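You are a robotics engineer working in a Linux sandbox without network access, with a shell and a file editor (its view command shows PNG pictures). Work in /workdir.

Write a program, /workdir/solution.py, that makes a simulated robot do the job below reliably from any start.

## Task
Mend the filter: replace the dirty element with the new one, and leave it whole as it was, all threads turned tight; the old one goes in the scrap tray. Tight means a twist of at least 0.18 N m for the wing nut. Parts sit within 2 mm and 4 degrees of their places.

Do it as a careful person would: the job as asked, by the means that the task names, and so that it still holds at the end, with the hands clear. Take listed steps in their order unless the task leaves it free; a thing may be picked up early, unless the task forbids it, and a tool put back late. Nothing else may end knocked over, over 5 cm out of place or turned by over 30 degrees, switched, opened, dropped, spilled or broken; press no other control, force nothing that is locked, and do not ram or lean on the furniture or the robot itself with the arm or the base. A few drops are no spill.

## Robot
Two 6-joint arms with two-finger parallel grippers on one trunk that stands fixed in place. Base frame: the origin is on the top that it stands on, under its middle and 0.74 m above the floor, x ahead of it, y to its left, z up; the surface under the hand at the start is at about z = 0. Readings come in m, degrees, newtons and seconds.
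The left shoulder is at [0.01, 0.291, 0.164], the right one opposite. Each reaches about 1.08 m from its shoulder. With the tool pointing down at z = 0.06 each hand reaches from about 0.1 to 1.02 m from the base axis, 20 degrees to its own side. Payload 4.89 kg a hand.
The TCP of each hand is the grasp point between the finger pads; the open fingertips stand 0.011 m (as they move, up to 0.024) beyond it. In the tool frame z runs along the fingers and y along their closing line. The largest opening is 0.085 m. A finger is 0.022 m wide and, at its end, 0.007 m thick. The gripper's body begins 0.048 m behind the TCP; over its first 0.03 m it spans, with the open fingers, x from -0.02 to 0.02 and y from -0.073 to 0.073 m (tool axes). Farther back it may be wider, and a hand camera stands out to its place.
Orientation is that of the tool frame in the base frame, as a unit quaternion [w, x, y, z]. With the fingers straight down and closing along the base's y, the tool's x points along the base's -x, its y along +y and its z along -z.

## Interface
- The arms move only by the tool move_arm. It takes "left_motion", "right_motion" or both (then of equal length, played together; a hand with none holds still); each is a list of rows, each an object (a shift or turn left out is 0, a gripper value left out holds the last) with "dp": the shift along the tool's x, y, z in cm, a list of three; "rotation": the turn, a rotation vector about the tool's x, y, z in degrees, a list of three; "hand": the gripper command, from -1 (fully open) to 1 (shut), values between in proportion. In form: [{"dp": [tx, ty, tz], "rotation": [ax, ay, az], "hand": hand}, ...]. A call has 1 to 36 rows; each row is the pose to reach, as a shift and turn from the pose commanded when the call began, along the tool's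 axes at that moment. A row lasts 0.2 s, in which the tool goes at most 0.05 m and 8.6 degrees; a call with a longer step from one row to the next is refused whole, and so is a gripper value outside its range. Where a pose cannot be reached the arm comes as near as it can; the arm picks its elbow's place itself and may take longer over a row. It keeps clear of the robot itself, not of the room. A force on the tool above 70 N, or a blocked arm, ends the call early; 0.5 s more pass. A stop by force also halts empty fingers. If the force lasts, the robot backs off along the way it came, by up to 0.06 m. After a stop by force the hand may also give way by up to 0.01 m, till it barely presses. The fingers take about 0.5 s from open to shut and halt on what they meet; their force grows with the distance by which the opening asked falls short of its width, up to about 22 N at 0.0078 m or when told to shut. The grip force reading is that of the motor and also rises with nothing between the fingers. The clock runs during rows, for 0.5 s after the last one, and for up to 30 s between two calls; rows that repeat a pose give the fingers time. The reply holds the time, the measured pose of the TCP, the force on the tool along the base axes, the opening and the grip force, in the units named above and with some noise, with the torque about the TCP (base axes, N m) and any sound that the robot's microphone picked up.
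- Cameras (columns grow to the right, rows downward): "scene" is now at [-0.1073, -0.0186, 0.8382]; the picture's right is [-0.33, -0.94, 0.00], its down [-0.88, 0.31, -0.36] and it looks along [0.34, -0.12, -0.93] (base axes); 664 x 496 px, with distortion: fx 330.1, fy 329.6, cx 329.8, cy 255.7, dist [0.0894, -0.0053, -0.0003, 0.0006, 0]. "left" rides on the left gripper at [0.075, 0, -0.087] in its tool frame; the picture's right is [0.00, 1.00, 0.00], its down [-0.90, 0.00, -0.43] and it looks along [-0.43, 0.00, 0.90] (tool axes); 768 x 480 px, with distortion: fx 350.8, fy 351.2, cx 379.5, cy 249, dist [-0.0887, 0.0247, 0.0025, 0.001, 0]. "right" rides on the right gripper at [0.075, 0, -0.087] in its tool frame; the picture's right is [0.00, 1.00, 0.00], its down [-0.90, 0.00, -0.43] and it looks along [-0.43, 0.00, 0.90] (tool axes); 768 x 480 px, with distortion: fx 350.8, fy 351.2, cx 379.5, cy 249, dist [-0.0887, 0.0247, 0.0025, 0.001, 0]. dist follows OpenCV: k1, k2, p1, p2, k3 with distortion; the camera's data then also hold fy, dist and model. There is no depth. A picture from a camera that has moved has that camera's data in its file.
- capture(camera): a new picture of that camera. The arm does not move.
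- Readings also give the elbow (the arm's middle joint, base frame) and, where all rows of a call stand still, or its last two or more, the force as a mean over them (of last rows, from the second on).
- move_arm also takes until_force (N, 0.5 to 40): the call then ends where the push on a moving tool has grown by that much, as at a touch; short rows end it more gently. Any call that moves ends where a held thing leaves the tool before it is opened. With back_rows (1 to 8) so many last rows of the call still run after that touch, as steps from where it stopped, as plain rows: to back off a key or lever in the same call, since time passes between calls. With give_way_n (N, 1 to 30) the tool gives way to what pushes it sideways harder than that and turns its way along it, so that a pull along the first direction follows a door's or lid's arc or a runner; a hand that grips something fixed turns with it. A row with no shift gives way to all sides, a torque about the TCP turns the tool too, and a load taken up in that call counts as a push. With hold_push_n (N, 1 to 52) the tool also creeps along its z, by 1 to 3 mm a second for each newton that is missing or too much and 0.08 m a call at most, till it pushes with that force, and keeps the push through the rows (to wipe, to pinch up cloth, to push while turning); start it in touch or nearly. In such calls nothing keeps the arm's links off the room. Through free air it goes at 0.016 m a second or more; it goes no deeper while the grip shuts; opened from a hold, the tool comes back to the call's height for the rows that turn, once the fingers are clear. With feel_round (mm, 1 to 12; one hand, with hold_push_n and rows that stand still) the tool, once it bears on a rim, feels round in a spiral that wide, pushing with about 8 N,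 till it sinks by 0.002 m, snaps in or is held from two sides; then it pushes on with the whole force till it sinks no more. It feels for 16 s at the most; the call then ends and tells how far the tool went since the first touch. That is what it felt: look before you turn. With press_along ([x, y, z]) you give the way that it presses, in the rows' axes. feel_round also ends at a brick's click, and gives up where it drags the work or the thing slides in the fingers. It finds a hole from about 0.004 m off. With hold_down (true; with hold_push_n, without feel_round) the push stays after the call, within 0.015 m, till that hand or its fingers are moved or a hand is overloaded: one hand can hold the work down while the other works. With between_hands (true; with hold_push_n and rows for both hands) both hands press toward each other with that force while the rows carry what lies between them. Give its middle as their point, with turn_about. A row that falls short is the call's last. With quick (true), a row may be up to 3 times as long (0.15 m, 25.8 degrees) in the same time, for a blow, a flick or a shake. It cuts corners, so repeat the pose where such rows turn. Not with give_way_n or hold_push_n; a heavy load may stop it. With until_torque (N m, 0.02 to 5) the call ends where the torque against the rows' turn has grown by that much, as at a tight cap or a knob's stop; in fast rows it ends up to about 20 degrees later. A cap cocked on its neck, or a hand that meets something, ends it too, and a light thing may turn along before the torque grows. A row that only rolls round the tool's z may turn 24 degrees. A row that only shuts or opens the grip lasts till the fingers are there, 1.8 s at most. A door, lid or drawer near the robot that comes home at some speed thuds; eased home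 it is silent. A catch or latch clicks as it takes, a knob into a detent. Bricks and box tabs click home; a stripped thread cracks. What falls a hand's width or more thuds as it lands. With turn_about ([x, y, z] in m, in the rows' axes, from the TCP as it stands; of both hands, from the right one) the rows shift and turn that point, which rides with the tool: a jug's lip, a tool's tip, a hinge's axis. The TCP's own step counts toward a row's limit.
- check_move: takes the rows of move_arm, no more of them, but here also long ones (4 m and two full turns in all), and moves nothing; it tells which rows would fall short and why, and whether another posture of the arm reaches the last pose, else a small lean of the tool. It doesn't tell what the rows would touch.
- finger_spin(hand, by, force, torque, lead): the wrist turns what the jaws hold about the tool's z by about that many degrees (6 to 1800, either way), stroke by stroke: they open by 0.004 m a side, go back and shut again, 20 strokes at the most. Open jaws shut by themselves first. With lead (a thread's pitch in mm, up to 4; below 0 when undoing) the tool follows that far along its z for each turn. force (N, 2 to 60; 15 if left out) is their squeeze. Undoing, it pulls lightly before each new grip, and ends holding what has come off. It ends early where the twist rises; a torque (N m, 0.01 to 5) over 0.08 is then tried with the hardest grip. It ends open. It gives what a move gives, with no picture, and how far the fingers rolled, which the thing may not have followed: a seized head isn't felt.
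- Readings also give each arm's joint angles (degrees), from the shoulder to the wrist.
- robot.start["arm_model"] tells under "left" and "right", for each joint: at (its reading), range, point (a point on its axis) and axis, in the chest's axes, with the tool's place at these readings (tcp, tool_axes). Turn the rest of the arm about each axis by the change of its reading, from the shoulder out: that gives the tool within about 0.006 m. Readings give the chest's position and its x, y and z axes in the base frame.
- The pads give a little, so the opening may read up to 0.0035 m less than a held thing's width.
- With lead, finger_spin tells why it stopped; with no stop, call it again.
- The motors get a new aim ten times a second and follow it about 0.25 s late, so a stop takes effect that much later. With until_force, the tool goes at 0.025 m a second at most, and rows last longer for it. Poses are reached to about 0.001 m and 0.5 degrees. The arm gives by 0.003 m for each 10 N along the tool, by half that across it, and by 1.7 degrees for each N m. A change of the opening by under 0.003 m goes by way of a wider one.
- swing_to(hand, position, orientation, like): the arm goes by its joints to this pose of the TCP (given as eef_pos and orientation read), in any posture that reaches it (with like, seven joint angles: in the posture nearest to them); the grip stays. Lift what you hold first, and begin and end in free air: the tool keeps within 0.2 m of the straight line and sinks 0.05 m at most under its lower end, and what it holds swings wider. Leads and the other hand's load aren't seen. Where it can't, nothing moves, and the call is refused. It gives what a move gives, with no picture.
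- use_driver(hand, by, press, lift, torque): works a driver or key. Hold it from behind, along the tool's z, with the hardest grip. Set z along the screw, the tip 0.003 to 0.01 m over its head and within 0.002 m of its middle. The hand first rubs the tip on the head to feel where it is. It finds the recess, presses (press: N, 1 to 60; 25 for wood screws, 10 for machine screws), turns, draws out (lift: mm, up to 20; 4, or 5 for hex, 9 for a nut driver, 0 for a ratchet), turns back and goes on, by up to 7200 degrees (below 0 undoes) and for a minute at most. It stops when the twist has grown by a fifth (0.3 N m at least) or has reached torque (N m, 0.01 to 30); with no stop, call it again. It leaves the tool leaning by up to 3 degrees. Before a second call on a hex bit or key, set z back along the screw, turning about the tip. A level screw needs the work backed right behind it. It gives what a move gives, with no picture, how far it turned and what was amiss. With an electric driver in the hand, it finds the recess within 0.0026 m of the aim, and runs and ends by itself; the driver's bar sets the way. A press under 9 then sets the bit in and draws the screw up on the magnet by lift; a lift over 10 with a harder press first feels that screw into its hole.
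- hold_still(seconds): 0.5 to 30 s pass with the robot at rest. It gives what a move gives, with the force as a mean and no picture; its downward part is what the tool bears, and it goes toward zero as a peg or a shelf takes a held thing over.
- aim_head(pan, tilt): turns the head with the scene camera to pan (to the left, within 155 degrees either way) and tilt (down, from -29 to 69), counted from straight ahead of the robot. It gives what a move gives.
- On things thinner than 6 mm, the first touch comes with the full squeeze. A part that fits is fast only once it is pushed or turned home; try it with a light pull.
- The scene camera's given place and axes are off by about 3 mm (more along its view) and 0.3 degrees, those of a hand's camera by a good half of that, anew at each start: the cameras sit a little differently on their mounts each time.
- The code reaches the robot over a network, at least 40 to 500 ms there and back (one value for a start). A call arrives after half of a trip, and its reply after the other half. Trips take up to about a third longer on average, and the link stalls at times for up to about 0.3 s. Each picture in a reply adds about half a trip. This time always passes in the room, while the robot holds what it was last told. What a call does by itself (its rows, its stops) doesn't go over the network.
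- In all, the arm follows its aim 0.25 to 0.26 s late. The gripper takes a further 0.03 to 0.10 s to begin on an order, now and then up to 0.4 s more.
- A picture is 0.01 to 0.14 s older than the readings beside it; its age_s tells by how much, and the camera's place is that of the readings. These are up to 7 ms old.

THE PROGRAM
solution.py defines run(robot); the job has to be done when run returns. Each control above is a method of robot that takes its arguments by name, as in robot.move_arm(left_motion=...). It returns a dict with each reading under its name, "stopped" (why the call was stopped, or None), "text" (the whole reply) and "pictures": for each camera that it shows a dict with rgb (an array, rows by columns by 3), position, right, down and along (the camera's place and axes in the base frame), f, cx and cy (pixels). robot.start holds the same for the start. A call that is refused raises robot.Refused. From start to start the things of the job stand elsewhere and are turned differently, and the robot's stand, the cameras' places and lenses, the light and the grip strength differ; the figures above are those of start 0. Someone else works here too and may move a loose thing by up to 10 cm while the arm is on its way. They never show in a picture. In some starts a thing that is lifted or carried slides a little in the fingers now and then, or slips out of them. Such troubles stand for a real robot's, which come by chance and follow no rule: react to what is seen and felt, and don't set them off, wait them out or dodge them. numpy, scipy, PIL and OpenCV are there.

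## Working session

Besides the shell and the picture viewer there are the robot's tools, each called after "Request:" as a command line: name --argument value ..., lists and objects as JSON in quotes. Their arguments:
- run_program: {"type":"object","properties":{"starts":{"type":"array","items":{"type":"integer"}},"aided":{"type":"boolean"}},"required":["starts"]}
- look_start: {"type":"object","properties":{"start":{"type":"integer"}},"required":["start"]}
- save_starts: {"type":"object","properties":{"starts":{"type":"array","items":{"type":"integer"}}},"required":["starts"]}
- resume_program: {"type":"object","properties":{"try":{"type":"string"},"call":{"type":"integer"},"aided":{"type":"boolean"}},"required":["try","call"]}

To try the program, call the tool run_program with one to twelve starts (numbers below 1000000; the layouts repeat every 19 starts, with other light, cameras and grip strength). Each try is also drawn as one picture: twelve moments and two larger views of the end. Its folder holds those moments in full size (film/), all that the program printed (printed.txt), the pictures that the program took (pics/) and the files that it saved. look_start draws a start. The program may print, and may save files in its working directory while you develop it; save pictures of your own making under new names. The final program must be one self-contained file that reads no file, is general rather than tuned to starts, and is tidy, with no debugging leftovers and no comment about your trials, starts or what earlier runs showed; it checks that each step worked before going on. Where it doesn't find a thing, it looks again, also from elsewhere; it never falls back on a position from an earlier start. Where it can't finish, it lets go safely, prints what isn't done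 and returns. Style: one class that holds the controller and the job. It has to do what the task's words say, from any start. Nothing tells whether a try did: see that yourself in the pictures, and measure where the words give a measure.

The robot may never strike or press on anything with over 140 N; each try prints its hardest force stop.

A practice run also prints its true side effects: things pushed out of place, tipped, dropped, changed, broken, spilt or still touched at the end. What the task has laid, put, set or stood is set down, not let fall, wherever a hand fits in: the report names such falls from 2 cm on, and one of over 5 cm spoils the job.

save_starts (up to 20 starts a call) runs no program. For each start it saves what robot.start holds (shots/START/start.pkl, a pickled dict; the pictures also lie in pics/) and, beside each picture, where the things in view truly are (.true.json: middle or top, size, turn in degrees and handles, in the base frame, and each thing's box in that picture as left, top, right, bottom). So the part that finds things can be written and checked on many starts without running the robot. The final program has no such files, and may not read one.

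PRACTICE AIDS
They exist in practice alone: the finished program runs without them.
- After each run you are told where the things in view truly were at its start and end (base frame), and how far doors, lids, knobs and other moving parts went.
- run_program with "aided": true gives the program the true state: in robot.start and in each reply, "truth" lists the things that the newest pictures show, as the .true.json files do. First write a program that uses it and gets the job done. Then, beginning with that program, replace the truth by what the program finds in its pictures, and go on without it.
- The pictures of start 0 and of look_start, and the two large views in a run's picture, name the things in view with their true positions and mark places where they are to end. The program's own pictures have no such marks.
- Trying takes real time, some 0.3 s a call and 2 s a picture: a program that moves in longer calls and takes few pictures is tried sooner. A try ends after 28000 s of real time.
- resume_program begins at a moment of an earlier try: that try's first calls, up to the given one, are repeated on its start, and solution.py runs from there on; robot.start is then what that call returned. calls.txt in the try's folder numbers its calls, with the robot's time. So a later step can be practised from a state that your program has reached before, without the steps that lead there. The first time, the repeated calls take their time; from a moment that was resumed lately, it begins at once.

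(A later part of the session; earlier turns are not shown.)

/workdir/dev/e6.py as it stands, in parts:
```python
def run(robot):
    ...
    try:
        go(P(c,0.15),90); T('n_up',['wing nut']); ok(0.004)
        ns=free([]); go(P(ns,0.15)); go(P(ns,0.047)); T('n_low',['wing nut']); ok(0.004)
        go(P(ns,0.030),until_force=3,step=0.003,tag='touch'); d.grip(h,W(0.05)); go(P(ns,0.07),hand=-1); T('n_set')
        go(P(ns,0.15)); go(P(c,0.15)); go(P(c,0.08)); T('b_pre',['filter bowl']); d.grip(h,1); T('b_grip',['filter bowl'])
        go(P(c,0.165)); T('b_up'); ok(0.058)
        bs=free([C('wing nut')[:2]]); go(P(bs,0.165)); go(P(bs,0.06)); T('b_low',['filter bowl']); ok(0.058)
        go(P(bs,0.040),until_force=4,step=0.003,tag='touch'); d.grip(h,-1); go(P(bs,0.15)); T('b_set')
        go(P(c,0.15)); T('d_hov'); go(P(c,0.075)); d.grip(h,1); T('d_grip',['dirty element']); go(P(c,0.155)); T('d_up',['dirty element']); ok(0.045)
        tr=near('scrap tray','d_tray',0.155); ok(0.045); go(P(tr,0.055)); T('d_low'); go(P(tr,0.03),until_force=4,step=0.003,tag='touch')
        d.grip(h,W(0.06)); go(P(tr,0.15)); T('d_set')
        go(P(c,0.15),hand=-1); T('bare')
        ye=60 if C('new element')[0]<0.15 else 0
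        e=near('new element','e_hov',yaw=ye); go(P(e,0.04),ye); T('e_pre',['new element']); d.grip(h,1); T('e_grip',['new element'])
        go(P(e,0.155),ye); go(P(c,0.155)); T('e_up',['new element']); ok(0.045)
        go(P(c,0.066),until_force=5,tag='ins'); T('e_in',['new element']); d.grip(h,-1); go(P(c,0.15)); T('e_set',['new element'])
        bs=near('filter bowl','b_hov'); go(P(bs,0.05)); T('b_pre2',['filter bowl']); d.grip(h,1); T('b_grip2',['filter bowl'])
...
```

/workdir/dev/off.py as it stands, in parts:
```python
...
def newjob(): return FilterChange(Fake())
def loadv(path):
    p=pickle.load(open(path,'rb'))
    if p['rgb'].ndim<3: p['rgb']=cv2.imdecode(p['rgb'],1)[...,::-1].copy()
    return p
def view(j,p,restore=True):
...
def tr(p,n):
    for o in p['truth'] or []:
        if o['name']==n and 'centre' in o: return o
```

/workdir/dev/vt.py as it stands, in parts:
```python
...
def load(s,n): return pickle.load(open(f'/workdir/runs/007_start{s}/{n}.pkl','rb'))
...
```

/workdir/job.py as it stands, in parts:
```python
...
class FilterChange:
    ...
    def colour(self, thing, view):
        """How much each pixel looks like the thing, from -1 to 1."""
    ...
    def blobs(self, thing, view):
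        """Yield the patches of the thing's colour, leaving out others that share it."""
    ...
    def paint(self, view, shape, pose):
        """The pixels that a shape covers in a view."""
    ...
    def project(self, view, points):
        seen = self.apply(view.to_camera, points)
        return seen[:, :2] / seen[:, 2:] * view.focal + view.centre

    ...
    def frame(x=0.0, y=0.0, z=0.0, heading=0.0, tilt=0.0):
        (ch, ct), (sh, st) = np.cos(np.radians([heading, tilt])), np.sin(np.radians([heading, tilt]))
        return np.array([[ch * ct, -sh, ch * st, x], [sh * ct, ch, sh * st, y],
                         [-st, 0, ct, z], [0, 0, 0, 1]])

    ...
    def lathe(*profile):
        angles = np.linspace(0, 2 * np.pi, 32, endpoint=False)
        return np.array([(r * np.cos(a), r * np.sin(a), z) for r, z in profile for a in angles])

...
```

```bash
cd /workdir && sed -n 330,700p job.py
```

```text
            if not self.locate(part):
                if part is not self.nut:
                    raise RuntimeError(f"the {part.name} is not in sight")
                part.place = np.array([*self.base.place[:2], self.THREAD_START + part.half[2],
                                       last[self.HEADING], 0])
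        turn = min(part.place[self.TILT], 75)
        width = 2 * part.half[1] if turn else part.width
        opening = min(width + 0.03, self.OPEN)
        grips = list(self.grips(part, turn))
        goal = self.choose([grip for grip, _ in grips], opening, part)
        if not self.pick(part, goal, opening, width):
            return False
        if turn:
            self.set_aside(part, next(tilt for grip, tilt in grips if grip is goal))
            part.astray = True
        return not turn

    def grips(self, part, turn):
        """Yield the ways to grip a part, each with the hand's tilt once it is turned up."""
        heading, tilt = part.place[3:]
        if turn and tilt < 170:
            headings = [heading]
        else:
            headings = [heading + 90] if part is self.nut else range(0, 180, 15)
        if tilt == 180:
            headings = range(0, 360, 15)
        for heading in headings:
            pose = self.frame(*part.place[:3], heading, tilt)
            for side in (1, -1):
                for lean in (-30, -15, 0, 15, 30, 45, 60) if turn else (0,):
                    if -30 <= lean - side * turn <= 60:
                        grip = np.array([0, 0, 0, self.wrap(heading + 90 - 90 * side), lean], float)
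                        grip[:3] = (self.apply(pose, (0, 0, part.grip))
                                    + self.apply(self.frame(*grip), (0, 0, 0.004)))
                        grip[2] += max(0, 0.002 - self.lowest(grip, part.width))
                        yield grip, lean - side * turn

    def pick(self, part, goal, opening, width):
        """Go down on a part by touch, watching that it stays, and grip it."""
        watch = not self.is_on_stud(part)
        self.set_fingers(opening)
        top = self.outline(part)[:, 2].max()
        above = goal + max(0, top + 0.008 - self.lowest(goal, 0)) * self.UP
        self.travel(above)
        if not watch or self.stays(part, 0.005):
            self.settle(above)
            blocked = self.move(goal, step=0.004, until_force=5)
            if not blocked and (not watch or self.stays(part, 0.005)):
                self.settle(goal)
                if abs(self.set_fingers(0) - width) < 0.004:
                    self.take_hold(part, part.place)
                    return True
                self.set_fingers(opening)
            part.astray = part.astray or bool(blocked) or not watch
        self.move(above)
        return False

    def take_hold(self, part, place):
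        self.held, self.held_width = part, self.reading["right_gripper_width"]
        self.hold = np.linalg.inv(self.frame(*self.hand())) @ self.frame(*place)
        self.hold[1, 3] = 0
        part.astray = False

    def holding(self):
        """Whether the part is still in the fingers; one that is gone is marked astray."""
        if self.held and self.reading["right_finger_force"] < 5:
            self.call("hold_still", seconds=1.5)
        if self.held and self.reading["right_gripper_width"] < 0.002:
            self.held.place[:2] = self.hand()[:2]
            self.held.place[2] = self.held.half[2]
            self.held.astray, self.held = True, None
        return self.held is not None

    def set_aside(self, part, tilt=0):
        """Set the held part down on a free patch of the table."""
        tried = []
        for _ in range(3):
            self.rise(self.CRUISE)
            if not self.holding():
                return False
            spots = self.free_spots(tried)[:40 if tilt else 1]
            goal = self.choose([self.put_down_place(spot, heading, tilt) for spot in spots
                                for heading in self.headings()], self.held_width + 0.02)
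            self.travel(goal + 0.065 * self.UP)
            if self.holding() and self.put_down(goal):
                return True
            tried.append(goal[:2])
        return False

    def free_spots(self, tried):
        """Spots of bare table, best first: roomy ones near the filter."""
        x, y = np.meshgrid(np.arange(0.1, 0.45, 0.02), np.arange(-0.3, 0.35, 0.02))
        spots = np.c_[x.ravel(), y.ravel(), np.full(x.size, 0.015)]
        room = self.distances(spots)
        for spot in tried:
            room = np.minimum(room, np.linalg.norm(spots[:, :2] - spot, axis=1) - 0.06)
        pixels = self.project(self.survey_view, spots).astype(int)
        bare = self.survey_view.wood[pixels[:, 1], pixels[:, 0]]
        merit = np.minimum(room, 0.08) - 0.1 * np.linalg.norm(spots[:, :2] - self.base.place[:2], axis=1)
        return spots[np.argsort(-merit - bare)]

    def put_down_place(self, spot, heading, tilt, floor=0.0):
        """The hand's place that has the held part over a spot with its foot at that height."""
        pose = self.frame(0, 0, 0, heading, tilt) @ self.hold
        foot = self.apply(pose, np.vstack(self.held.shape))[:, 2].min()
        return np.array([*(spot[:2] - pose[:2, 3]), floor - foot, heading, tilt])

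    def put_down(self, goal):
        """Lower the held part until it bears, and let go if that is on the table or tray."""
        self.move(goal + 0.015 * self.UP, step=0.005, until_force=4)
        if self.hand()[2] < goal[2] + 0.018 and self.holding():
            self.move(goal - 0.01 * self.UP, step=0.002, until_force=3)
        if not self.holding() or self.hand()[2] > goal[2] + 0.018:
            return False
        middle = (self.frame(*self.hand()) @ self.hold)[:2, 3]
        self.release(np.array([*middle, self.held.half[2], self.hand()[self.HEADING] + 90, 0]))
        return True

    def release(self, place):
        if self.held:
            self.held.place, self.held = place, None
        self.set_fingers(min(self.reading["right_gripper_width"] + 0.02, self.OPEN))
        self.rise(self.LOOK)

    def is_on_stud(self, part):
        return (part.place is not None and part.place[2] > part.seat
                and np.linalg.norm(part.place[:2] - self.base.place[:2]) < 0.015)

    # ------------------------------------------------------------------- seeing

    def locate(self, thing):
        """Find a thing's place from close above, searching for it if need be."""
        for guess in self.search(thing):
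            for _ in range(4):
                view = self.look_at(guess)
                found = next(self.sightings(thing, view), None)
                if found is None:
                    break
                quality, place = found
                centred = np.linalg.norm(place[:2] - guess[:2]) < 0.02
                guess = place
                if centred:
                    if thing in self.parts and (thing.astray or quality < thing.sure):
                        quality, place = self.study(thing, view, place)
                    if quality > thing.sure - 0.2:
                        thing.place = place
                        return True
                    break
        return False

    def search(self, thing):
        """Yield places worth a close look: the last known one, then any seen from afar."""
        if thing.place is not None:
            yield thing.place.copy()
        for x, y in ((0.26, 0.05), (0.26, -0.2), (0.26, 0.3), (0.1, 0.22), (0.45, 0.0)):
            self.travel(self.choose([np.array([x, y, 0.33, heading, 0])
                                     for heading in (0, 45, 90)], self.OPEN))
            yield from self.leads(thing, self.look())
        for pan in (0, -25, 25):
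            yield from self.leads(thing, self.look_from_head(pan))

    def leads(self, thing, view):
        return iter([place for _, place in self.sightings(thing, view)][:3])

    def sightings(self, thing, view):
        """Yield (quality, place) for the blobs that could be the thing, best first."""
        found = []
        for blob in self.blobs(thing, view):
            place = np.array([*self.ground(view, blob.middle, thing.floor + thing.half[2]), 0, 0])
            if not (-0.05 < place[0] < 0.75 and -0.55 < place[1] < 0.65):
                continue
            size = self.paint(view, thing.shape, self.frame(*place)).sum()
            if 0.2 * size < blob.area < 4 * size:
                found.append(self.fit_upright(thing, [blob], place))
        return iter(sorted((one for one in found if one[0] > 0.25), key=lambda one: -one[0]))

    def fit_upright(self, thing, blobs, place):
        place = np.array([*place[:2], thing.floor + thing.half[2], 0, 0])
        if thing in (self.bowl, self.old, self.new):
            return self.fit(thing, blobs, place, [self.X, self.Y])
        return max((self.fit(thing, blobs, place + (0, 0, 0, heading, 0), [self.X, self.Y, self.HEADING])
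                    for heading in (-60, 0, 60)), key=lambda one: one[0])

    def study(self, part, view, place):
        """Tell from two sides whether a part stands, lies or hangs askew, and where."""
        heading = self.hand()[self.HEADING]
        other = self.look_at(place, [h for h in self.headings() if abs((h - heading) % 360 - 180) < 90])
        blobs = [self.blob_at(part, one, place) for one in (view, other)]
        fits = [self.fit_upright(part, blobs, place)]
        for heading in range(0, 360, 45):
            lying = np.array([*place[:2], part.width / 2, heading, 90])
            fits.append(self.fit(part, blobs, lying, [self.X, self.Y, self.HEADING]))
        if part is self.bowl:
            upturned = np.array([*place[:2], part.half[2], 0, 180])
            fits.append(self.fit(part, blobs, upturned, [self.X, self.Y]))
        quality, place = max(fits, key=lambda one: one[0])
        if part is not self.nut and self.base.place is not None:
            starts = [np.array([*place[:3], heading, tilt])
                      for heading in range(0, 360, 90) for tilt in (20, 70)]
            if np.linalg.norm(place[:2] - self.base.place[:2]) < 0.06:
                starts += [np.array([*self.base.place[:2], part.seat + part.half[2] + 0.01, heading, 10])
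                           for heading in range(0, 360, 90)]
            free = max((self.fit(part, blobs, start, range(5)) for start in starts),
                       key=lambda one: one[0])
            if free[0] > quality + 0.05:
                quality, place = free
        axis = self.frame(*place)[:3, 2]
        if part in (self.old, self.new) and axis[2] < 0:
            axis = -axis
        tilt = np.degrees(np.arccos(np.clip(axis[2], -1, 1)))
        if tilt > 8:
            place[3:] = np.degrees(np.arctan2(axis[1], axis[0])), round(tilt)
        else:
            place[self.TILT] = 0
        return quality, place

    def stays(self, thing, within):
        """Whether a new picture still shows the thing where it is believed to be."""
        blob = self.blob_at(thing, self.look(), thing.place)
        quality, place = self.fit(thing, [blob], thing.place, [self.X, self.Y])
        return quality > 0.3 and np.linalg.norm(place[:2] - thing.place[:2]) < within

    def best_heading(self, thing, view, score):
        def cover(heading):
            pose = self.frame(*thing.place[:3], heading)
            return score[self.paint(view, thing.shape, pose) > 0].mean()
        return max(range(0, 180, 3), key=cover)

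    def look_at(self, place, headings=None):
        """Take a picture from straight above a place."""
        if not self.held:
            self.set_fingers(self.OPEN)
        height = self.CRUISE if self.held else self.LOOK
        self.travel(self.choose([np.array([*place[:2], height, heading, 0])
                                 for heading in headings or self.headings()], self.OPEN))
        return self.look()

    def look_from_head(self, pan):
        self.travel([0.52, -0.32, self.HIGH, 0, 0])
        self.call("aim_head", pan=pan, tilt=66)
        return self.look("scene")

    def look(self, camera="right"):
        """Take a picture and express its colours relative to those of the table top."""
        picture = self.robot.capture(camera=camera)["pictures"][camera]
        focal = np.array([picture["f"], picture["fy"]])
        centre = np.array([picture["cx"], picture["cy"]])
        lens = np.array([[focal[0], 0, centre[0]], [0, focal[1], centre[1]], [0, 0, 1]])
        rgb, known = (cv2.undistort(image, lens, np.array(picture["dist"], float)) for image in
                      (picture["rgb"], np.full(picture["rgb"].shape[:2], 255, np.uint8)))
        r, g, b = np.log(cv2.GaussianBlur(rgb.astype(np.float32), (0, 0), 0.8) + 4).transpose(2, 0, 1)
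        wood = (abs(r - b - 0.55) < 0.3) & (abs(r + b - 2 * g + 0.1) < 0.25) & (g > np.log(50))
        if not wood.any():
            raise RuntimeError("the table is not in sight")
        red, blue, light = (one - np.median(one[wood]) for one in (r - g, b - g, g))
        pose = np.eye(4)
        pose[:3] = np.array([picture[key] for key in ("right", "down", "along", "position")]).T
        if camera == "right":
            pose[:3, 3] += pose[:3, :3] @ self.camera_shift
        view = SimpleNamespace(red=red, blue=blue, light=light, known=known == 255, pose=pose,
                               wood=(abs(red) < 0.1) & (abs(blue) < 0.1), focal=focal,
                               centre=centre, to_camera=np.linalg.inv(pose))
        hand = self.frame(*self.hand())
        view.known &= self.uncovered(view, self.fingers(self.reading["right_gripper_width"]), hand)
        if self.held:
            view.known &= self.uncovered(view, self.held.shape, hand @ self.hold)
        return view

    def colour(self, thing, view):
        """How much each pixel looks like the thing, from -1 to 1."""
        red, blue, light = view.red, view.blue, view.light
        if thing is self.bowl:
            tests = [(blue - 0.29) / 0.06, (0.05 - red) / 0.05]
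        elif thing is self.new:
            tests = [(-blue - 0.2) / 0.08, (0.35 - red) / 0.08]
        elif thing is self.old:
            tests = [(-light - 0.6) / 0.3, np.maximum(0.3 - red, -light - red - 1.3) / 0.1]
        elif thing is self.nut:
            tests = [(blue - red - 0.17) / 0.08]
        elif thing is self.tray:
            tests = [(red - 0.35) / 0.1]
        else:
            tests = [(blue - 0.11) / 0.04, (light + 0.05) / 0.1]
        return np.clip(np.min(tests, axis=0), -1, 1)

    def blobs(self, thing, view):
        """Yield the patches of the thing's colour, leaving out others that share it."""
        others = [self.mast, self.leaflet]
        if thing is self.nut:
            others += [self.base, self.bowl]
        if thing is self.old:
            others += [self.new, self.bowl]
        known = view.known.copy()
        for other in others:
            if other is not thing and other is not self.held and other.place is not None:
                known &= self.uncovered(view, other.shape, self.frame(*other.place))
        score = self.colour(thing, view) * known
        mask = cv2.morphologyEx((score > 0).astype(np.uint8), cv2.MORPH_OPEN, np.ones((2, 2), np.uint8))
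        gap = 1 + 2 * int(0.0035 * view.focal[0] / view.pose[2, 3])
        mask = cv2.morphologyEx(mask, cv2.MORPH_CLOSE, np.ones((gap, gap), np.uint8))
        for contour in cv2.findContours(mask, cv2.RETR_EXTERNAL, cv2.CHAIN_APPROX_SIMPLE)[0]:
            hull = cv2.convexHull(contour)
            moments = cv2.moments(hull)
            if moments["m00"] > 15:
                inside = cv2.fillConvexPoly(np.zeros_like(mask), hull, 1) > 0
                yield SimpleNamespace(
                    view=view, area=moments["m00"],
                    middle=np.array([moments["m10"], moments["m01"]]) / moments["m00"],
                    score=np.where(inside, np.maximum(score, 0), np.minimum(score, 0)))

    def blob_at(self, thing, view, place):
        """The blob that overlaps most with the thing at that place, if any."""
        shown = self.paint(view, thing.shape, self.frame(*place)) > 0
        return max(self.blobs(thing, view), key=lambda blob: blob.score[shown].clip(0).sum(),
                   default=None)

    def fit(self, thing, blobs, place, free):
        """Vary the free numbers of a place until the thing's outline matches the blobs.

        Returns the overlap, from 0 to 1, and the place.
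        """
        place, free = np.array(place, float), list(free)
        if any(blob is None for blob in blobs):
            return 0.0, place
        total = sum(blob.score.clip(0).sum() for blob in blobs) + 1
        steps = np.eye(5)[free] * (*[0.2 * thing.half.max()] * 3, 15, 10)

        def misfit(change):
            pose, hits, misses = self.frame(*place + change @ steps), 0, 0
            for blob in blobs:
                shown = self.paint(blob.view, thing.shape, pose)
                x, y, w, h = cv2.boundingRect(shown)
                covered = blob.score[y:y + h, x:x + w][shown[y:y + h, x:x + w] > 0]
                hits += covered[covered > 0].sum()
                misses -= covered[covered < 0].sum()
            return -hits / (total + misses)

        for size in (1, 0.3):
            simplex = size * np.vstack([np.zeros(len(free)), np.eye(len(free))])
            best = minimize(misfit, simplex[0], method="Nelder-Mead",
                            options={"initial_simplex": simplex, "xatol": 0.02, "fatol": 1e-3})
            place = place + best.x @ steps
        return -best.fun, place

    def paint(self, view, shape, pose):
        """The pixels that a shape covers in a view."""
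        canvas = np.zeros(view.light.shape, np.uint8)
        for piece in shape:
            points = self.apply(pose, piece)
            points = points[self.apply(view.to_camera, points)[:, 2] > 0.005]
            if len(points):
                pixels = np.int32(16 * self.project(view, points))
                cv2.fillConvexPoly(canvas, cv2.convexHull(pixels), 1, shift=4)
        return canvas

    def uncovered(self, view, shape, pose):
        return cv2.dilate(self.paint(view, shape, pose), np.ones((9, 9), np.uint8)) == 0

    def project(self, view, points):
        seen = self.apply(view.to_camera, points)
        return seen[:, :2] / seen[:, 2:] * view.focal + view.centre

    @staticmethod
    def ground(view, pixel, height):
        """The point at that height which a pixel shows."""
        ray = view.pose[:3, :3] @ np.append((pixel - view.centre) / view.focal, 1)
        return view.pose[:3, 3] + ray * (height - view.pose[2, 3]) / min(ray[2], -1e-6)

    # ----------------------------------------------------------------- planning

    def choose(self, places, opening, ignore=None):
```

```bash
cd /workdir && sed -n '700,$p' job.py; cat dev/wrap.py dev/off.py dev/build.sh
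```

```text
    def choose(self, places, opening, ignore=None):
        """Of the hand's places, the one with most room that the arm can reach."""
        heading = self.hand()[self.HEADING]
        points = self.hand_points(opening)
        ranked = sorted(places, key=lambda place: (
            1e-5 * abs(place[3] - heading) + 1e-4 * abs(place[4])
            - min(self.clearance(place, points, ignore), self.ROOM)))
        for place in ranked[:40]:
            legs = [self.hand(), *self.route(place)]
            path = [point for a, b in zip(legs, legs[1:]) for point in np.linspace(a, b, 5)[1:]]
            if "every row is in reach" in self.robot.check_move(right_motion=self.rows(path))["text"]:
                return place
        raise RuntimeError("the arm cannot reach where it has to")

    def route(self, goal):
        """Up, across and down, at the least height that has room all the way."""
        start, goal = self.hand(), np.array(goal, float)
        points = self.hand_points(self.reading["right_gripper_width"])
        if self.held:
            points = np.vstack([points, self.apply(self.hold, np.vstack(self.held.shape))])
        near = np.linalg.norm(goal[:2] - start[:2]) < 0.01 and np.abs(goal - start)[3:].max() < 5
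        if near:
            return [goal]
        least = max(self.CRUISE if self.held else self.LOOK, min(start[2], goal[2]))
        detour = (start + goal) / 2
        detour[0] = max(detour[0], 0.22)
        options = []
        for height in np.arange(least, max(least, self.HIGH) + 0.01, 0.04):
            for corners in ([start, goal], [start, detour, goal]):
                corners = [np.array([*corner[:2], height, *corner[3:]]) for corner in corners]
                room = min(self.clearance(place, points) for a, b in zip(corners, corners[1:])
                           for place in np.linspace(a, b, 12))
                if room > 0.008:
                    return corners + [goal]
                options.append((room, corners + [goal]))
        return max(options, key=lambda option: option[0])[1]

    def clearance(self, place, points, ignore=None):
        """The least distance from the hand and wrist at a place to anything around."""
        pose = self.frame(*place)
        room = self.distances(self.apply(pose, points), ignore).min()
        wrist = self.apply(pose, (0, 0, 0.242))
        reach = wrist[:2] - (0.06, -0.42)
        bearing = np.arctan2(reach[1], reach[0]) - np.arcsin(0.134 / max(np.linalg.norm(reach), 0.134))
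        left = np.array([-np.sin(bearing), np.cos(bearing), 0])
        outward = np.cross(left, pose[:3, 2])
        bend = wrist - 0.1 * outward / np.linalg.norm(outward)
        joints = np.array([wrist, bend, bend - 0.127 * left])
        return min(room, self.distances(joints).min() - 0.065, joints[:, 2].min() - 0.065)

    def distances(self, points, ignore=None):
        """The signed distance from each point to the nearest thing that is not held."""
        nearest = np.full(len(points), np.inf)
        for thing in self.things:
            if thing.place is None or thing is ignore or thing is self.held:
                continue
            local = self.apply(np.linalg.inv(self.frame(*thing.place)), points)
            for to_solid, half, rounding in thing.solids:
                x, y, z = (np.abs(self.apply(to_solid, local)) - half + (rounding, rounding, 0)).T
                side = np.hypot(x.clip(0), y.clip(0)) + np.maximum(x, y).clip(None, 0) - rounding
                nearest = np.minimum(nearest, np.hypot(side.clip(0), z.clip(0))
                                     + np.maximum(side, z).clip(None, 0))
        return nearest

    def fingers(self, opening):
        """The fingers as convex pieces in the hand's frame."""
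        tip, y = 0.013 * (opening / self.OPEN) ** 2 - 0.024, opening / 2
        pad = np.vstack([self.block((-0.011, 0.011), (y, y + 0.007), (tip,)),
                         self.block((-0.011, 0.011), (y, y + 0.014), (tip + 0.014, tip + 0.04))])
        link = np.vstack([self.block((-0.016, 0.016), (y + 0.002, y + 0.02), (tip + 0.04,)),
                          self.block((-0.02, 0.02), (0.008, 0.073), (0.065, 0.078))])
        return [piece * (1, side, 1) for piece in (pad, link) for side in (1, -1)]

    def hand_points(self, opening):
        """Points spread over the fingers, the camera and the gripper's body."""
        camera = self.block((-0.098, -0.03), (-0.025, 0.025), (0.078, 0.125))
        body = self.lathe(*[(0.042, z) for z in np.linspace(0.075, 0.2, 5)])[::4]
        points = [body]
        for piece in self.fingers(opening) + [camera]:
            first, second = np.triu_indices(len(piece))
            points.append((piece[first] + piece[second]) / 2)
        return np.unique(np.vstack(points).round(4), axis=0)

    def lowest(self, place, opening):
        return self.apply(self.frame(*place), np.vstack(self.fingers(opening)))[:, 2].min()

    def outline(self, thing):
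        return self.apply(self.frame(*thing.place), np.vstack(thing.shape))

    @staticmethod
    def headings():
        return list(range(-90, 196, 15))

    # ------------------------------------------------------------------- moving

    def travel(self, goal):
        for place in self.route(goal):
            if np.abs((place - self.hand()) / (0.002, 0.002, 0.002, 1, 1)).max() > 1:
                stop = self.move(place)
                if stop and "left the tool" not in stop:
                    raise RuntimeError(f"the arm was {stop}")
                if stop:
                    return

    def rise(self, height):
        hand = self.hand()
        if hand[2] < height - 0.002:
            self.move([*hand[:2], height, *hand[3:]])

    def settle(self, goal):
        """Take out what is left of the last move's error."""
        for _ in range(2):
            if np.abs((goal - self.hand()) / (0.0006, 0.0006, 0.0006, 1, 1)).max() > 1:
                self.move(goal, step=0.004)

    def move(self, goal, step=0.04, arm="right", **options):
        """Move a hand straight to a place; return why it stopped short, if it did."""
        start, goal = self.hand(arm), np.array(goal, float)
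        change = np.abs(goal - start)
        count = int(max(np.linalg.norm(change[:3]) / step, change[3:].sum() / 8)) + 1
        calls = int(max(count / 35, change[3:].sum() / 160)) + 1
        for path in np.array_split(np.linspace(start, goal, count + 1)[1:], calls):
            rows = self.rows([*path, path[-1]], arm)
            stop = self.call("move_arm", **{f"{arm}_motion": rows}, **options)
            if stop:
                return stop
        return None

    def twist(self, angle, rise=0.0, pace=22.5, **options):
        """Turn the upright hand about its own axis, anticlockwise as seen from above."""
        shares = np.linspace(0, 1, int(abs(angle) / pace) + 2)[1:]
        rows = [{"dp": [0, 0, float(-100 * rise * share)], "rotation": [0, 0, float(-angle * share)]}
                for share in shares]
        return self.call("move_arm", right_motion=rows, **options)

    def set_fingers(self, opening):
        """Open or shut the fingers; return the opening that they reach."""
        if opening == 0 or abs(self.reading["right_gripper_width"] - opening) > 0.002:
            self.call("move_arm", right_motion=[{"hand": float(1 - 2 * opening / self.OPEN)}])
        return self.reading["right_gripper_width"]

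    def rows(self, places, arm="right"):
        """Places as rows of a motion, which count along the tool's own axes."""
        to_hand, flip = np.linalg.inv(self.hand_pose(arm)), np.array([-1, 1, -1])
        steps = [to_hand @ self.frame(*place) for place in places]
        return [{"dp": (100 * flip * step[:3, 3]).tolist(),
                 "rotation": (flip * Rotation.from_matrix(step[:3, :3]).as_rotvec(degrees=True)).tolist()}
                for step in steps]

    def call(self, control, **arguments):
        self.reading = getattr(self.robot, control)(**arguments)
        return self.reading["stopped"]

    def hand_pose(self, arm="right"):
        w, *xyz = self.reading[f"{arm}_orientation"]
        pose = np.eye(4)
        pose[:3, :3] = Rotation.from_quat([*xyz, w]).as_matrix() * (-1, 1, -1)
        pose[:3, 3] = self.reading[f"{arm}_eef_pos"]
        return pose

    def hand(self, arm="right"):
        """The measured place of a hand."""
        pose = self.hand_pose(arm)
        heading, tilt = np.degrees(np.arctan2([-pose[0, 1], -pose[2, 0]], [pose[1, 1], pose[2, 2]]))
        return np.array([*pose[:3, 3], self.wrap(heading), tilt])

    # ----------------------------------------------------------------- geometry

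    def part(self, name, shape, width, seat, grip):
        """A loose part: its width in the fingers, its foot's height on the filter, and
        the point along its axis where it is gripped."""
        part = self.thing(name, shape, [])
        radius = part.half[1]
        part.solids = [self.solid((radius, radius, part.half[2]), radius)]
        part.width, part.seat, part.grip = width, seat, grip
        return part

    @staticmethod
    def thing(name, shape, solids):
        """A thing: convex pieces to see it by and solids to keep clear of, about its middle."""
        return SimpleNamespace(name=name, shape=shape, solids=solids, place=None, floor=0.0,
                               half=np.ptp(np.vstack(shape), axis=0) / 2, astray=False, sure=0.75)

    def solid(self, half, rounding=0.0, **place):
        """A box with rounded upright edges."""
        return np.linalg.inv(self.frame(**place)), np.array(half), rounding

    @staticmethod
    def frame(x=0.0, y=0.0, z=0.0, heading=0.0, tilt=0.0):
        (ch, ct), (sh, st) = np.cos(np.radians([heading, tilt])), np.sin(np.radians([heading, tilt]))
        return np.array([[ch * ct, -sh, ch * st, x], [sh * ct, ch, sh * st, y],
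                         [-st, 0, ct, z], [0, 0, 0, 1]])

    @staticmethod
    def apply(pose, points):
        return np.asarray(points) @ pose[:3, :3].T + pose[:3, 3]

    @staticmethod
    def lathe(*profile):
        angles = np.linspace(0, 2 * np.pi, 32, endpoint=False)
        return np.array([(r * np.cos(a), r * np.sin(a), z) for r, z in profile for a in angles])

    @staticmethod
    def block(xs, ys, zs):
        return np.array([(x, y, z) for x in xs for y in ys for z in zs], float)

    @staticmethod
    def wrap(heading):
        """A heading within the range of the wrist."""
        return (heading + 125) % 360 - 125


def run(robot):
    FilterChange(robot).run()


# ======================= dev wrapper (never part of the final program) =======================
import pickle as _pk, time as _tm, traceback as _tb, json as _js
def _f(x):
    if isinstance(x,SimpleNamespace): return getattr(x,'name','<obj>')
    if isinstance(x,np.ndarray):
        if x.shape==(5,): return '[%.4f %.4f %.4f %.0f %.0f]'%tuple(x)
        return np.array2string(x,precision=4,suppress_small=True) if x.size<7 else '<arr>'
    if isinstance(x,(float,np.floating)): return '%.4g'%x
    if isinstance(x,(list,tuple)):
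        if len(x)==5 and all(isinstance(v,(int,float,np.number)) for v in x): return _f(np.array(x,float))
        return '('+','.join(_f(v) for v in x)+')' if len(x)<4 else '<%d>'%len(x)
    if isinstance(x,str): return x[:90]
    if callable(x): return getattr(x,'__name__','fn')
    return str(x)[:40]
class _Proxy:
    def __init__(s,robot,log): s._r=robot; s._log=log; s.start=robot.start; s.Refused=robot.Refused; s.n=0; s.np=0; s.job=None; s.truth={}; s.calls=0
    def __getattr__(s,name):
        def f(**kw):
            r=getattr(s._r,name)(**kw); s.calls+=1
            if name=='capture':
                s.np+=1; pic=dict(r['pictures'][kw['camera']]); j=s.job
                ok,jpg=cv2.imencode('.png',pic['rgb'][...,::-1]); pic['rgb']=jpg
                pic.update(state={k:v for k,v in j.reading.items() if k not in('pictures','text','arm_model')},truth=r.get('truth'),shift=j.camera_shift,places={t.name:None if t.place is None else t.place.copy() for t in j.things},held=j.held and j.held.name,hold=j.hold,camera=kw['camera'])
                _pk.dump(pic,open('v%03d.pkl'%s.np,'wb'))
                s._log('PIC %d %s '%(s.np,kw['camera'])+' '.join('%s%s y%d t%d;'%(o['name'].split()[0],o['centre'],o['yaw'],o['tilt']) for o in r.get('truth') or [] if 'centre' in o and o['name']!='leaflet'))
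            elif name=='check_move':
                if 'every row' not in r['text']: s._log('. check '+r['text'][:160].replace('\n',' '))
            else:
                s.job.reading=r
                s._log('. #%d %s t%.1f %s w%.4f f%.0f F%s Tz%.2f %s %s %s'%(s.calls,name[:4],r['t'],_f(s.job.hand()),r['right_gripper_width'],r['right_finger_force'],r['right_ft_force'],r['right_ft_torque'][2],{k:v for k,v in kw.items() if 'motion' not in k} or '',(r['stopped'] or '')[:110],r.get('heard') or ''))
            return r
        return f
def run(robot):
    out=open('log.txt','w'); depth=[0]
    def log(m): out.write(' '*depth[0]+m+'\n'); out.flush()
    px=_Proxy(robot,log); job=FilterChange(px); px.job=job; counts={}
    def trace(name):
        fn=getattr(job,name)
        def g(*a,**k):
            quiet=name in('fit_upright',)
            log('> %s %s'%(name,' '.join(_f(x) for x in a))); depth[0]+=1; t=_tm.process_time()
            try: r=fn(*a,**k)
            finally: depth[0]-=1
            log('< %s %s'%(name,_f(r))+(' cpu%.1f'%(_tm.process_time()-t) if _tm.process_time()-t>1.5 else '')+(' '+_f(a[0].place) if name=='locate' and a[0].place is not None else ''))
            if r is False and name in('pick','stays','holding','locate','lower_over_stud','is_seated','is_scrapped','put_down','screw_on','tighten') or name=='study':
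                key=name+(':'+a[0].name if a and isinstance(a[0],SimpleNamespace) else ''); counts[key]=counts.get(key,0)+1
            return r
        setattr(job,name,g)
    for n in 'prepare measure_filter bring remove_nut scrap is_scrapped fit_on is_seated lower_over_stud inspect withdraw unscrew screw_on tighten read_twist fetch pick set_aside put_down locate study stays choose best_heading'.split():
        if hasattr(job,n): trace(n)
    fit=job.fit
    def fit2(thing,blobs,place,free):
        r=fit(thing,blobs,place,free)
        if len(blobs)==1 and r[0]>0.2 or r[0]==0: log('fit %s q%.2f %s'%(thing.name,r[0],_f(r[1])))
        return r
    job.fit=fit2
    holding=job.holding
    def holding2():
        was=job.held; r=holding()
        if was is not None and not r: log('LOST '+was.name); counts['LOST:'+was.name]=counts.get('LOST:'+was.name,0)+1
        return r
    job.holding=holding2
    if 'inject' in globals(): inject(job,px,log)
    try: job.run()
    except Exception: log(_tb.format_exc()); print(_tb.format_exc()[-600:])
    print(counts,'pics',px.np); log('COUNTS %s'%counts)
import sys,pickle,cv2,numpy as np,glob
sys.path.insert(0,'/workdir'); sys.path.insert(0,'/workdir/dev')
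from job import FilterChange
np.set_printoptions(precision=4,suppress=True,linewidth=200)
class Fake:
    start=None
    class Refused(Exception): pass
    def capture(s,camera): return {'pictures':{camera:s.pic}}
def newjob(): return FilterChange(Fake())
def loadv(path):
    p=pickle.load(open(path,'rb'))
    if p['rgb'].ndim<3: p['rgb']=cv2.imdecode(p['rgb'],1)[...,::-1].copy()
    return p
def view(j,p,restore=True):
    j.robot.pic=p; j.reading=p['state']
    if restore and 'places' in p:
        j.camera_shift=p['shift']; j.hold=p['hold']; j.held=None
        for t in j.things:
            t.place=p['places'][t.name]
            if t.name==p['held']: j.held=t
    v=j.look('scene' if p['rgb'].shape[1]==664 else 'right'); 
    K=np.array([[p['f'],0,p['cx']],[0,p['fy'],p['cy']],[0,0,1.]]); v.bgr=cv2.undistort(p['rgb'],K,np.array(p['dist'],float))[...,::-1].copy()
    return v
def draw(j,v,thing,place,im=None,col=(0,255,0)):
    im=v.bgr.copy() if im is None else im
    cv2.drawContours(im,cv2.findContours(j.paint(v,thing.shape,j.frame(*place)),cv2.RETR_LIST,cv2.CHAIN_APPROX_NONE)[0],-1,col,1); return im
def tr(p,n):
    for o in p['truth'] or []:
        if o['name']==n and 'centre' in o: return o
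#!/bin/bash
# dev/build.sh            -> final file
# dev/build.sh wrap [inj] -> with logging (and a fault injection file)
cd /workdir
if [ -z "$1" ]; then cp job.py solution.py; else cat job.py dev/wrap.py $2 > solution.py; fi
python3 -m py_compile solution.py && wc -l solution.py
```

```bash
cd /workdir && ls runs/009_start12 && cat > dev/t1.py <<'EOF'
from off import *
j=newjob()
p=loadv('runs/009_start12/v009.pkl'); v=view(j,p)
sc=j.colour(j.old,v)
im=np.hstack([v.bgr,cv2.applyColorMap(np.uint8((sc+1)*127),cv2.COLORMAP_JET)])
cv2.imwrite('tmp/a.png',im)
print(p['places'],p['truth'])
for b in j.blobs(j.old,v):
    if b.area>200: print(b.area,b.middle)
EOF
cd /workdir && PYTHONPATH=dev python3 dev/t1.py
```

```text
calls.txt
film
film.png
log.txt
pics
printed.txt
solution.py
v001.pkl
v002.pkl
v003.pkl
v004.pkl
v005.pkl
v006.pkl
v007.pkl
v008.pkl
v009.pklTraceback (most recent call last):
  File "/workdir/dev/t1.py", line 1, in <module>
    from off import *
  File "/workdir/dev/off.py", line 1, in <module>
    import sys,pickle,cv2,numpy as np,glob
ModuleNotFoundError: No module named 'cv2'
```

View /workdir/tmp/a.png

```text
The path /workdir/tmp/a.png does not exist. Please provide a valid path.
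```

View /workdir/tmp/a.png

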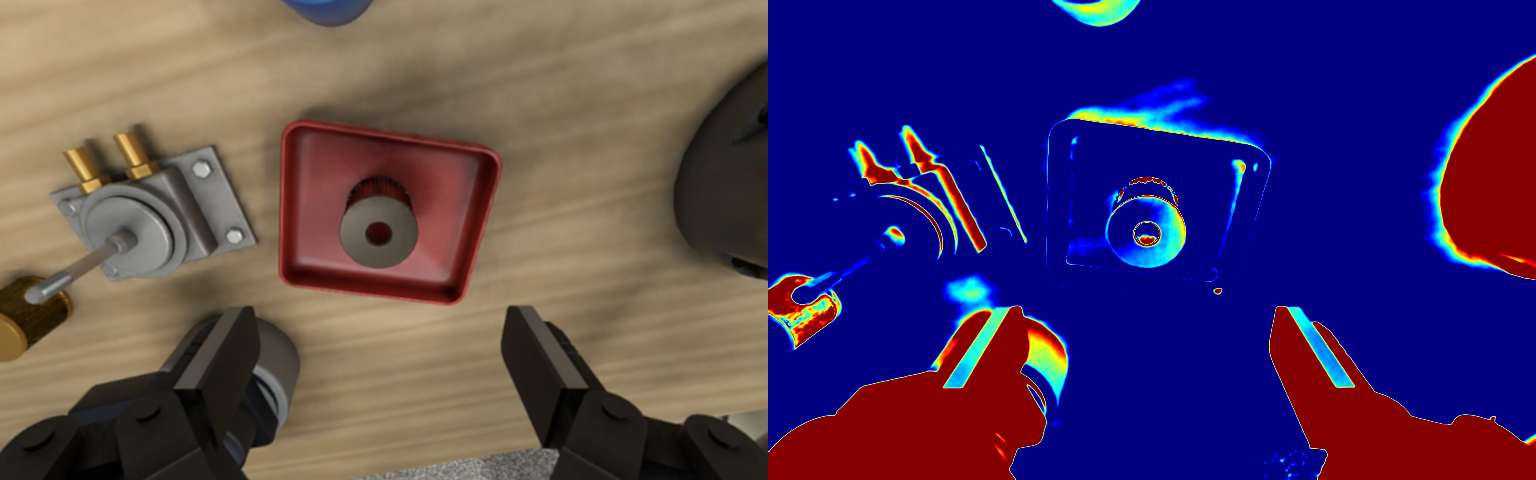

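```bash
cd /workdir && ls runs/007_start0 | tr '\n' ' '; cat > dev/t2.py <<'EOF'
from off import *
import os
ims=[]
for s in (0,2,3,4,7,9,10,12,13,14,15,16):
  for n in ('d_hov','d_set'):
    f='runs/007_start%d/%s.pkl'%(s,n)
    if not os.path.exists(f): continue
    j=newjob(); p=pickle.load(open(f,'rb'))
    if s==0: print(p.keys())
    try: p=loadv(f); v=view(j,p)
    except Exception as e: print(f,repr(e)); continue
    o=tr(p,'dirty element')
    if not o: continue
    c=np.array(o['centre']); 
    cap=j.paint(v,[j.lathe((0.02,0.0225))],j.frame(*c))>0; hole=j.paint(v,[j.lathe((0.009,0.0225))],j.frame(*c))>0
    capb=j.paint(v,[j.lathe((0.025,0.0225))],j.frame(*c))>0
    side=(j.paint(v,[j.lathe((0.02,0.02),(0.02,-0.018))],j.frame(*c))>0)&~capb
    cap&=~hole
    st=lambda m:' '.join('%s %5.2f %5.2f %5.2f |'%(k,*np.percentile(a[m],[15,50,85])) for k,a in (('R',v.light+v.red),('r',v.red),('b',v.blue))) if m.any() else ''
    print(s,n,'cap',st(cap),'side',st(side))
    u=j.project(v,c[None])[0].astype(int); ims.append(cv2.getRectSubPix(v.bgr,(250,250),(float(u[0]),float(u[1]))))
while len(ims)%6: ims.append(0*ims[0])
cv2.imwrite('tmp/a.png',np.vstack([np.hstack(ims[i:i+6]) for i in range(0,len(ims),6)]))
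EOF
python3 dev/t2.py
```

```text
b_grip.pkl b_grip.png b_grip2.pkl b_grip2.png b_hov_0.pkl b_hov_0.png b_low.pkl b_low.png b_pre.pkl b_pre.png b_pre2.pkl b_pre2.png b_set.pkl b_set.png b_up.pkl b_up.png b_up2.pkl b_up2.png bare.pkl bare.png calls.txt d_grip.pkl d_grip.png d_hov.pkl d_hov.png d_low.pkl d_low.png d_set.pkl d_set.png d_tray_0.pkl d_tray_0.png d_up.pkl d_up.png e_grip.pkl e_grip.png e_hov_0.pkl e_hov_0.png e_in.pkl e_in.png e_pre.pkl e_pre.png e_set.pkl e_set.png e_up.pkl e_up.png film film.png k0.pkl k0.png k1.pkl k1.png k2.pkl k2.png k3.pkl k3.png k4.pkl k4.png k5.pkl k5.png lost.pkl lost.png lost_s.pkl lost_s.png n_low.pkl n_low.png n_set.pkl n_set.png n_up.pkl n_up.png o0.pkl o0.png pics printed.txt s0.pkl s0.png solution.py dict_keys(['position', 'right', 'down', 'along', 'f', 'cx', 'cy', 'fy', 'dist', 'model', 'age_s', 'rgb', 'state', 'truth'])
0 d_hov cap R -1.38 -1.01 -0.86 | r  0.00  0.02  0.03 | b -0.04  0.00  0.02 | side R -2.22 -1.99 -1.62 | r -0.36 -0.07  0.04 | b  0.13  0.43  0.71 |
dict_keys(['position', 'right', 'down', 'along', 'f', 'cx', 'cy', 'fy', 'dist', 'model', 'age_s', 'rgb', 'state', 'truth'])
0 d_set cap R -1.27 -0.91 -0.75 | r -0.01  0.01  0.03 | b -0.02  0.02  0.05 | side R -1.24 -1.04 -0.89 | r  0.74  1.01  1.09 | b -0.02  0.04  0.09 |
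2 d_hov cap R -1.54 -1.03 -0.91 | r -0.00  0.01  0.04 | b -0.08 -0.01  0.02 | side R -2.37 -1.96 -1.74 | r -0.39 -0.10  0.05 | b  0.12  0.47  0.72 |
2 d_set cap R -1.34 -0.97 -0.85 | r  0.00  0.01  0.04 | b -0.05  0.00  0.03 | side R -1.35 -1.11 -0.98 | r  0.89  1.08  1.16 | b -0.01  0.05  0.09 |
3 d_hov cap R -1.43 -1.03 -0.86 | r  0.00  0.02  0.04 | b -0.07  0.00  0.03 | side R -2.23 -1.74 -1.49 | r -0.40 -0.16  0.01 | b  0.15  0.51  0.74 |
3 d_set cap R -1.19 -0.85 -0.78 | r  0.00  0.01  0.04 | b -0.02  0.02  0.04 | side R -1.18 -0.96 -0.86 | r  0.77  0.96  1.02 | b -0.03  0.00  0.05 |
4 d_hov cap R -1.27 -0.91 -0.83 | r  0.01  0.02  0.03 | b -0.04  0.00  0.03 | side R -2.00 -1.63 -1.27 | r -0.08 -0.01  0.03 | b  0.09  0.15  0.45 |
4 d_set cap R -0.93 -0.90 -0.88 | r  0.02  0.03  0.04 | b -0.03 -0.01  0.01 | side R -1.37 -1.19 -1.02 | r  0.37  0.50  0.76 | b  0.00  0.04  0.09 |
7 d_hov cap R -1.31 -0.92 -0.82 | r -0.00  0.01  0.03 | b -0.03  0.01  0.03 | side R -2.09 -1.76 -1.42 | r -0.27 -0.04  0.02 | b  0.12  0.30  0.66 |
7 d_set cap R -1.15 -0.86 -0.79 | r -0.00  0.01  0.03 | b -0.01  0.03  0.05 | side R -1.28 -1.12 -0.99 | r  0.33  0.75  1.02 | b  0.02  0.08  0.14 |
9 d_hov cap R -1.33 -0.94 -0.84 | r  0.00  0.01  0.03 | b -0.04  0.01  0.03 | side R -2.12 -1.87 -1.60 | r -0.27 -0.03  0.02 | b  0.09  0.26  0.62 |
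9 d_set cap R -0.99 -0.86 -0.81 | r  0.01  0.02  0.03 | b -0.01  0.00  0.02 | side R -1.24 -1.08 -0.93 | r  0.69  0.91  0.98 | b -0.02  0.02  0.06 |
12 d_hov cap R -1.35 -0.95 -0.86 | r -0.00  0.01  0.03 | b -0.03  0.01  0.03 | side R -2.17 -1.80 -1.40 | r -0.19 -0.05  0.01 | b  0.10  0.18  0.56 |
12 d_set cap R -1.07 -0.74 -0.67 | r -0.00  0.01  0.02 | b -0.03  0.02  0.04 | side R -1.13 -1.03 -0.92 | r  0.27  0.63  0.93 | b  0.04  0.09  0.14 |
13 d_hov cap R -1.46 -0.96 -0.85 | r  0.01  0.02  0.03 | b -0.05  0.00  0.02 | side R -2.01 -1.76 -1.56 | r -0.36 -0.09 -0.02 | b  0.15  0.39  0.64 |
13 d_set cap R -1.18 -0.81 -0.74 | r  0.00  0.01  0.03 | b -0.02  0.01  0.03 | side R -1.35 -1.14 -0.93 | r  0.56  0.90  1.00 | b -0.02  0.03  0.07 |
14 d_hov cap R -1.45 -1.01 -0.88 | r  0.01  0.02  0.05 | b -0.07 -0.00  0.02 | side R -2.05 -1.79 -1.51 | r -0.34 -0.17 -0.06 | b  0.27  0.50  0.66 |
14 d_set cap R -1.04 -0.87 -0.82 | r  0.01  0.02  0.03 | b -0.02  0.01  0.03 | side R -1.08 -0.96 -0.85 | r  0.87  0.96  1.01 | b -0.04  0.01  0.05 |
15 d_hov cap R -1.39 -0.96 -0.87 | r -0.00  0.01  0.03 | b -0.04  0.01  0.03 | side R -2.08 -1.78 -1.51 | r -0.23 -0.05 -0.00 | b  0.12  0.25  0.57 |
15 d_set cap R -1.03 -0.86 -0.82 | r  0.00  0.01  0.03 | b -0.01  0.01  0.03 | side R -1.36 -1.18 -0.99 | r  0.44  0.91  1.03 | b -0.02  0.03  0.08 |
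16 d_hov cap R -1.40 -0.97 -0.85 | r  0.01  0.02  0.04 | b -0.05 -0.00  0.02 | side R -2.05 -1.83 -1.55 | r -0.36 -0.09 -0.01 | b  0.16  0.40  0.65 |
16 d_set cap R -0.95 -0.88 -0.85 | r  0.01  0.02  0.03 | b -0.03 -0.01  0.01 | side R -1.30 -1.13 -0.98 | r  0.69  0.90  0.98 | b -0.01  0.04  0.09 |
```

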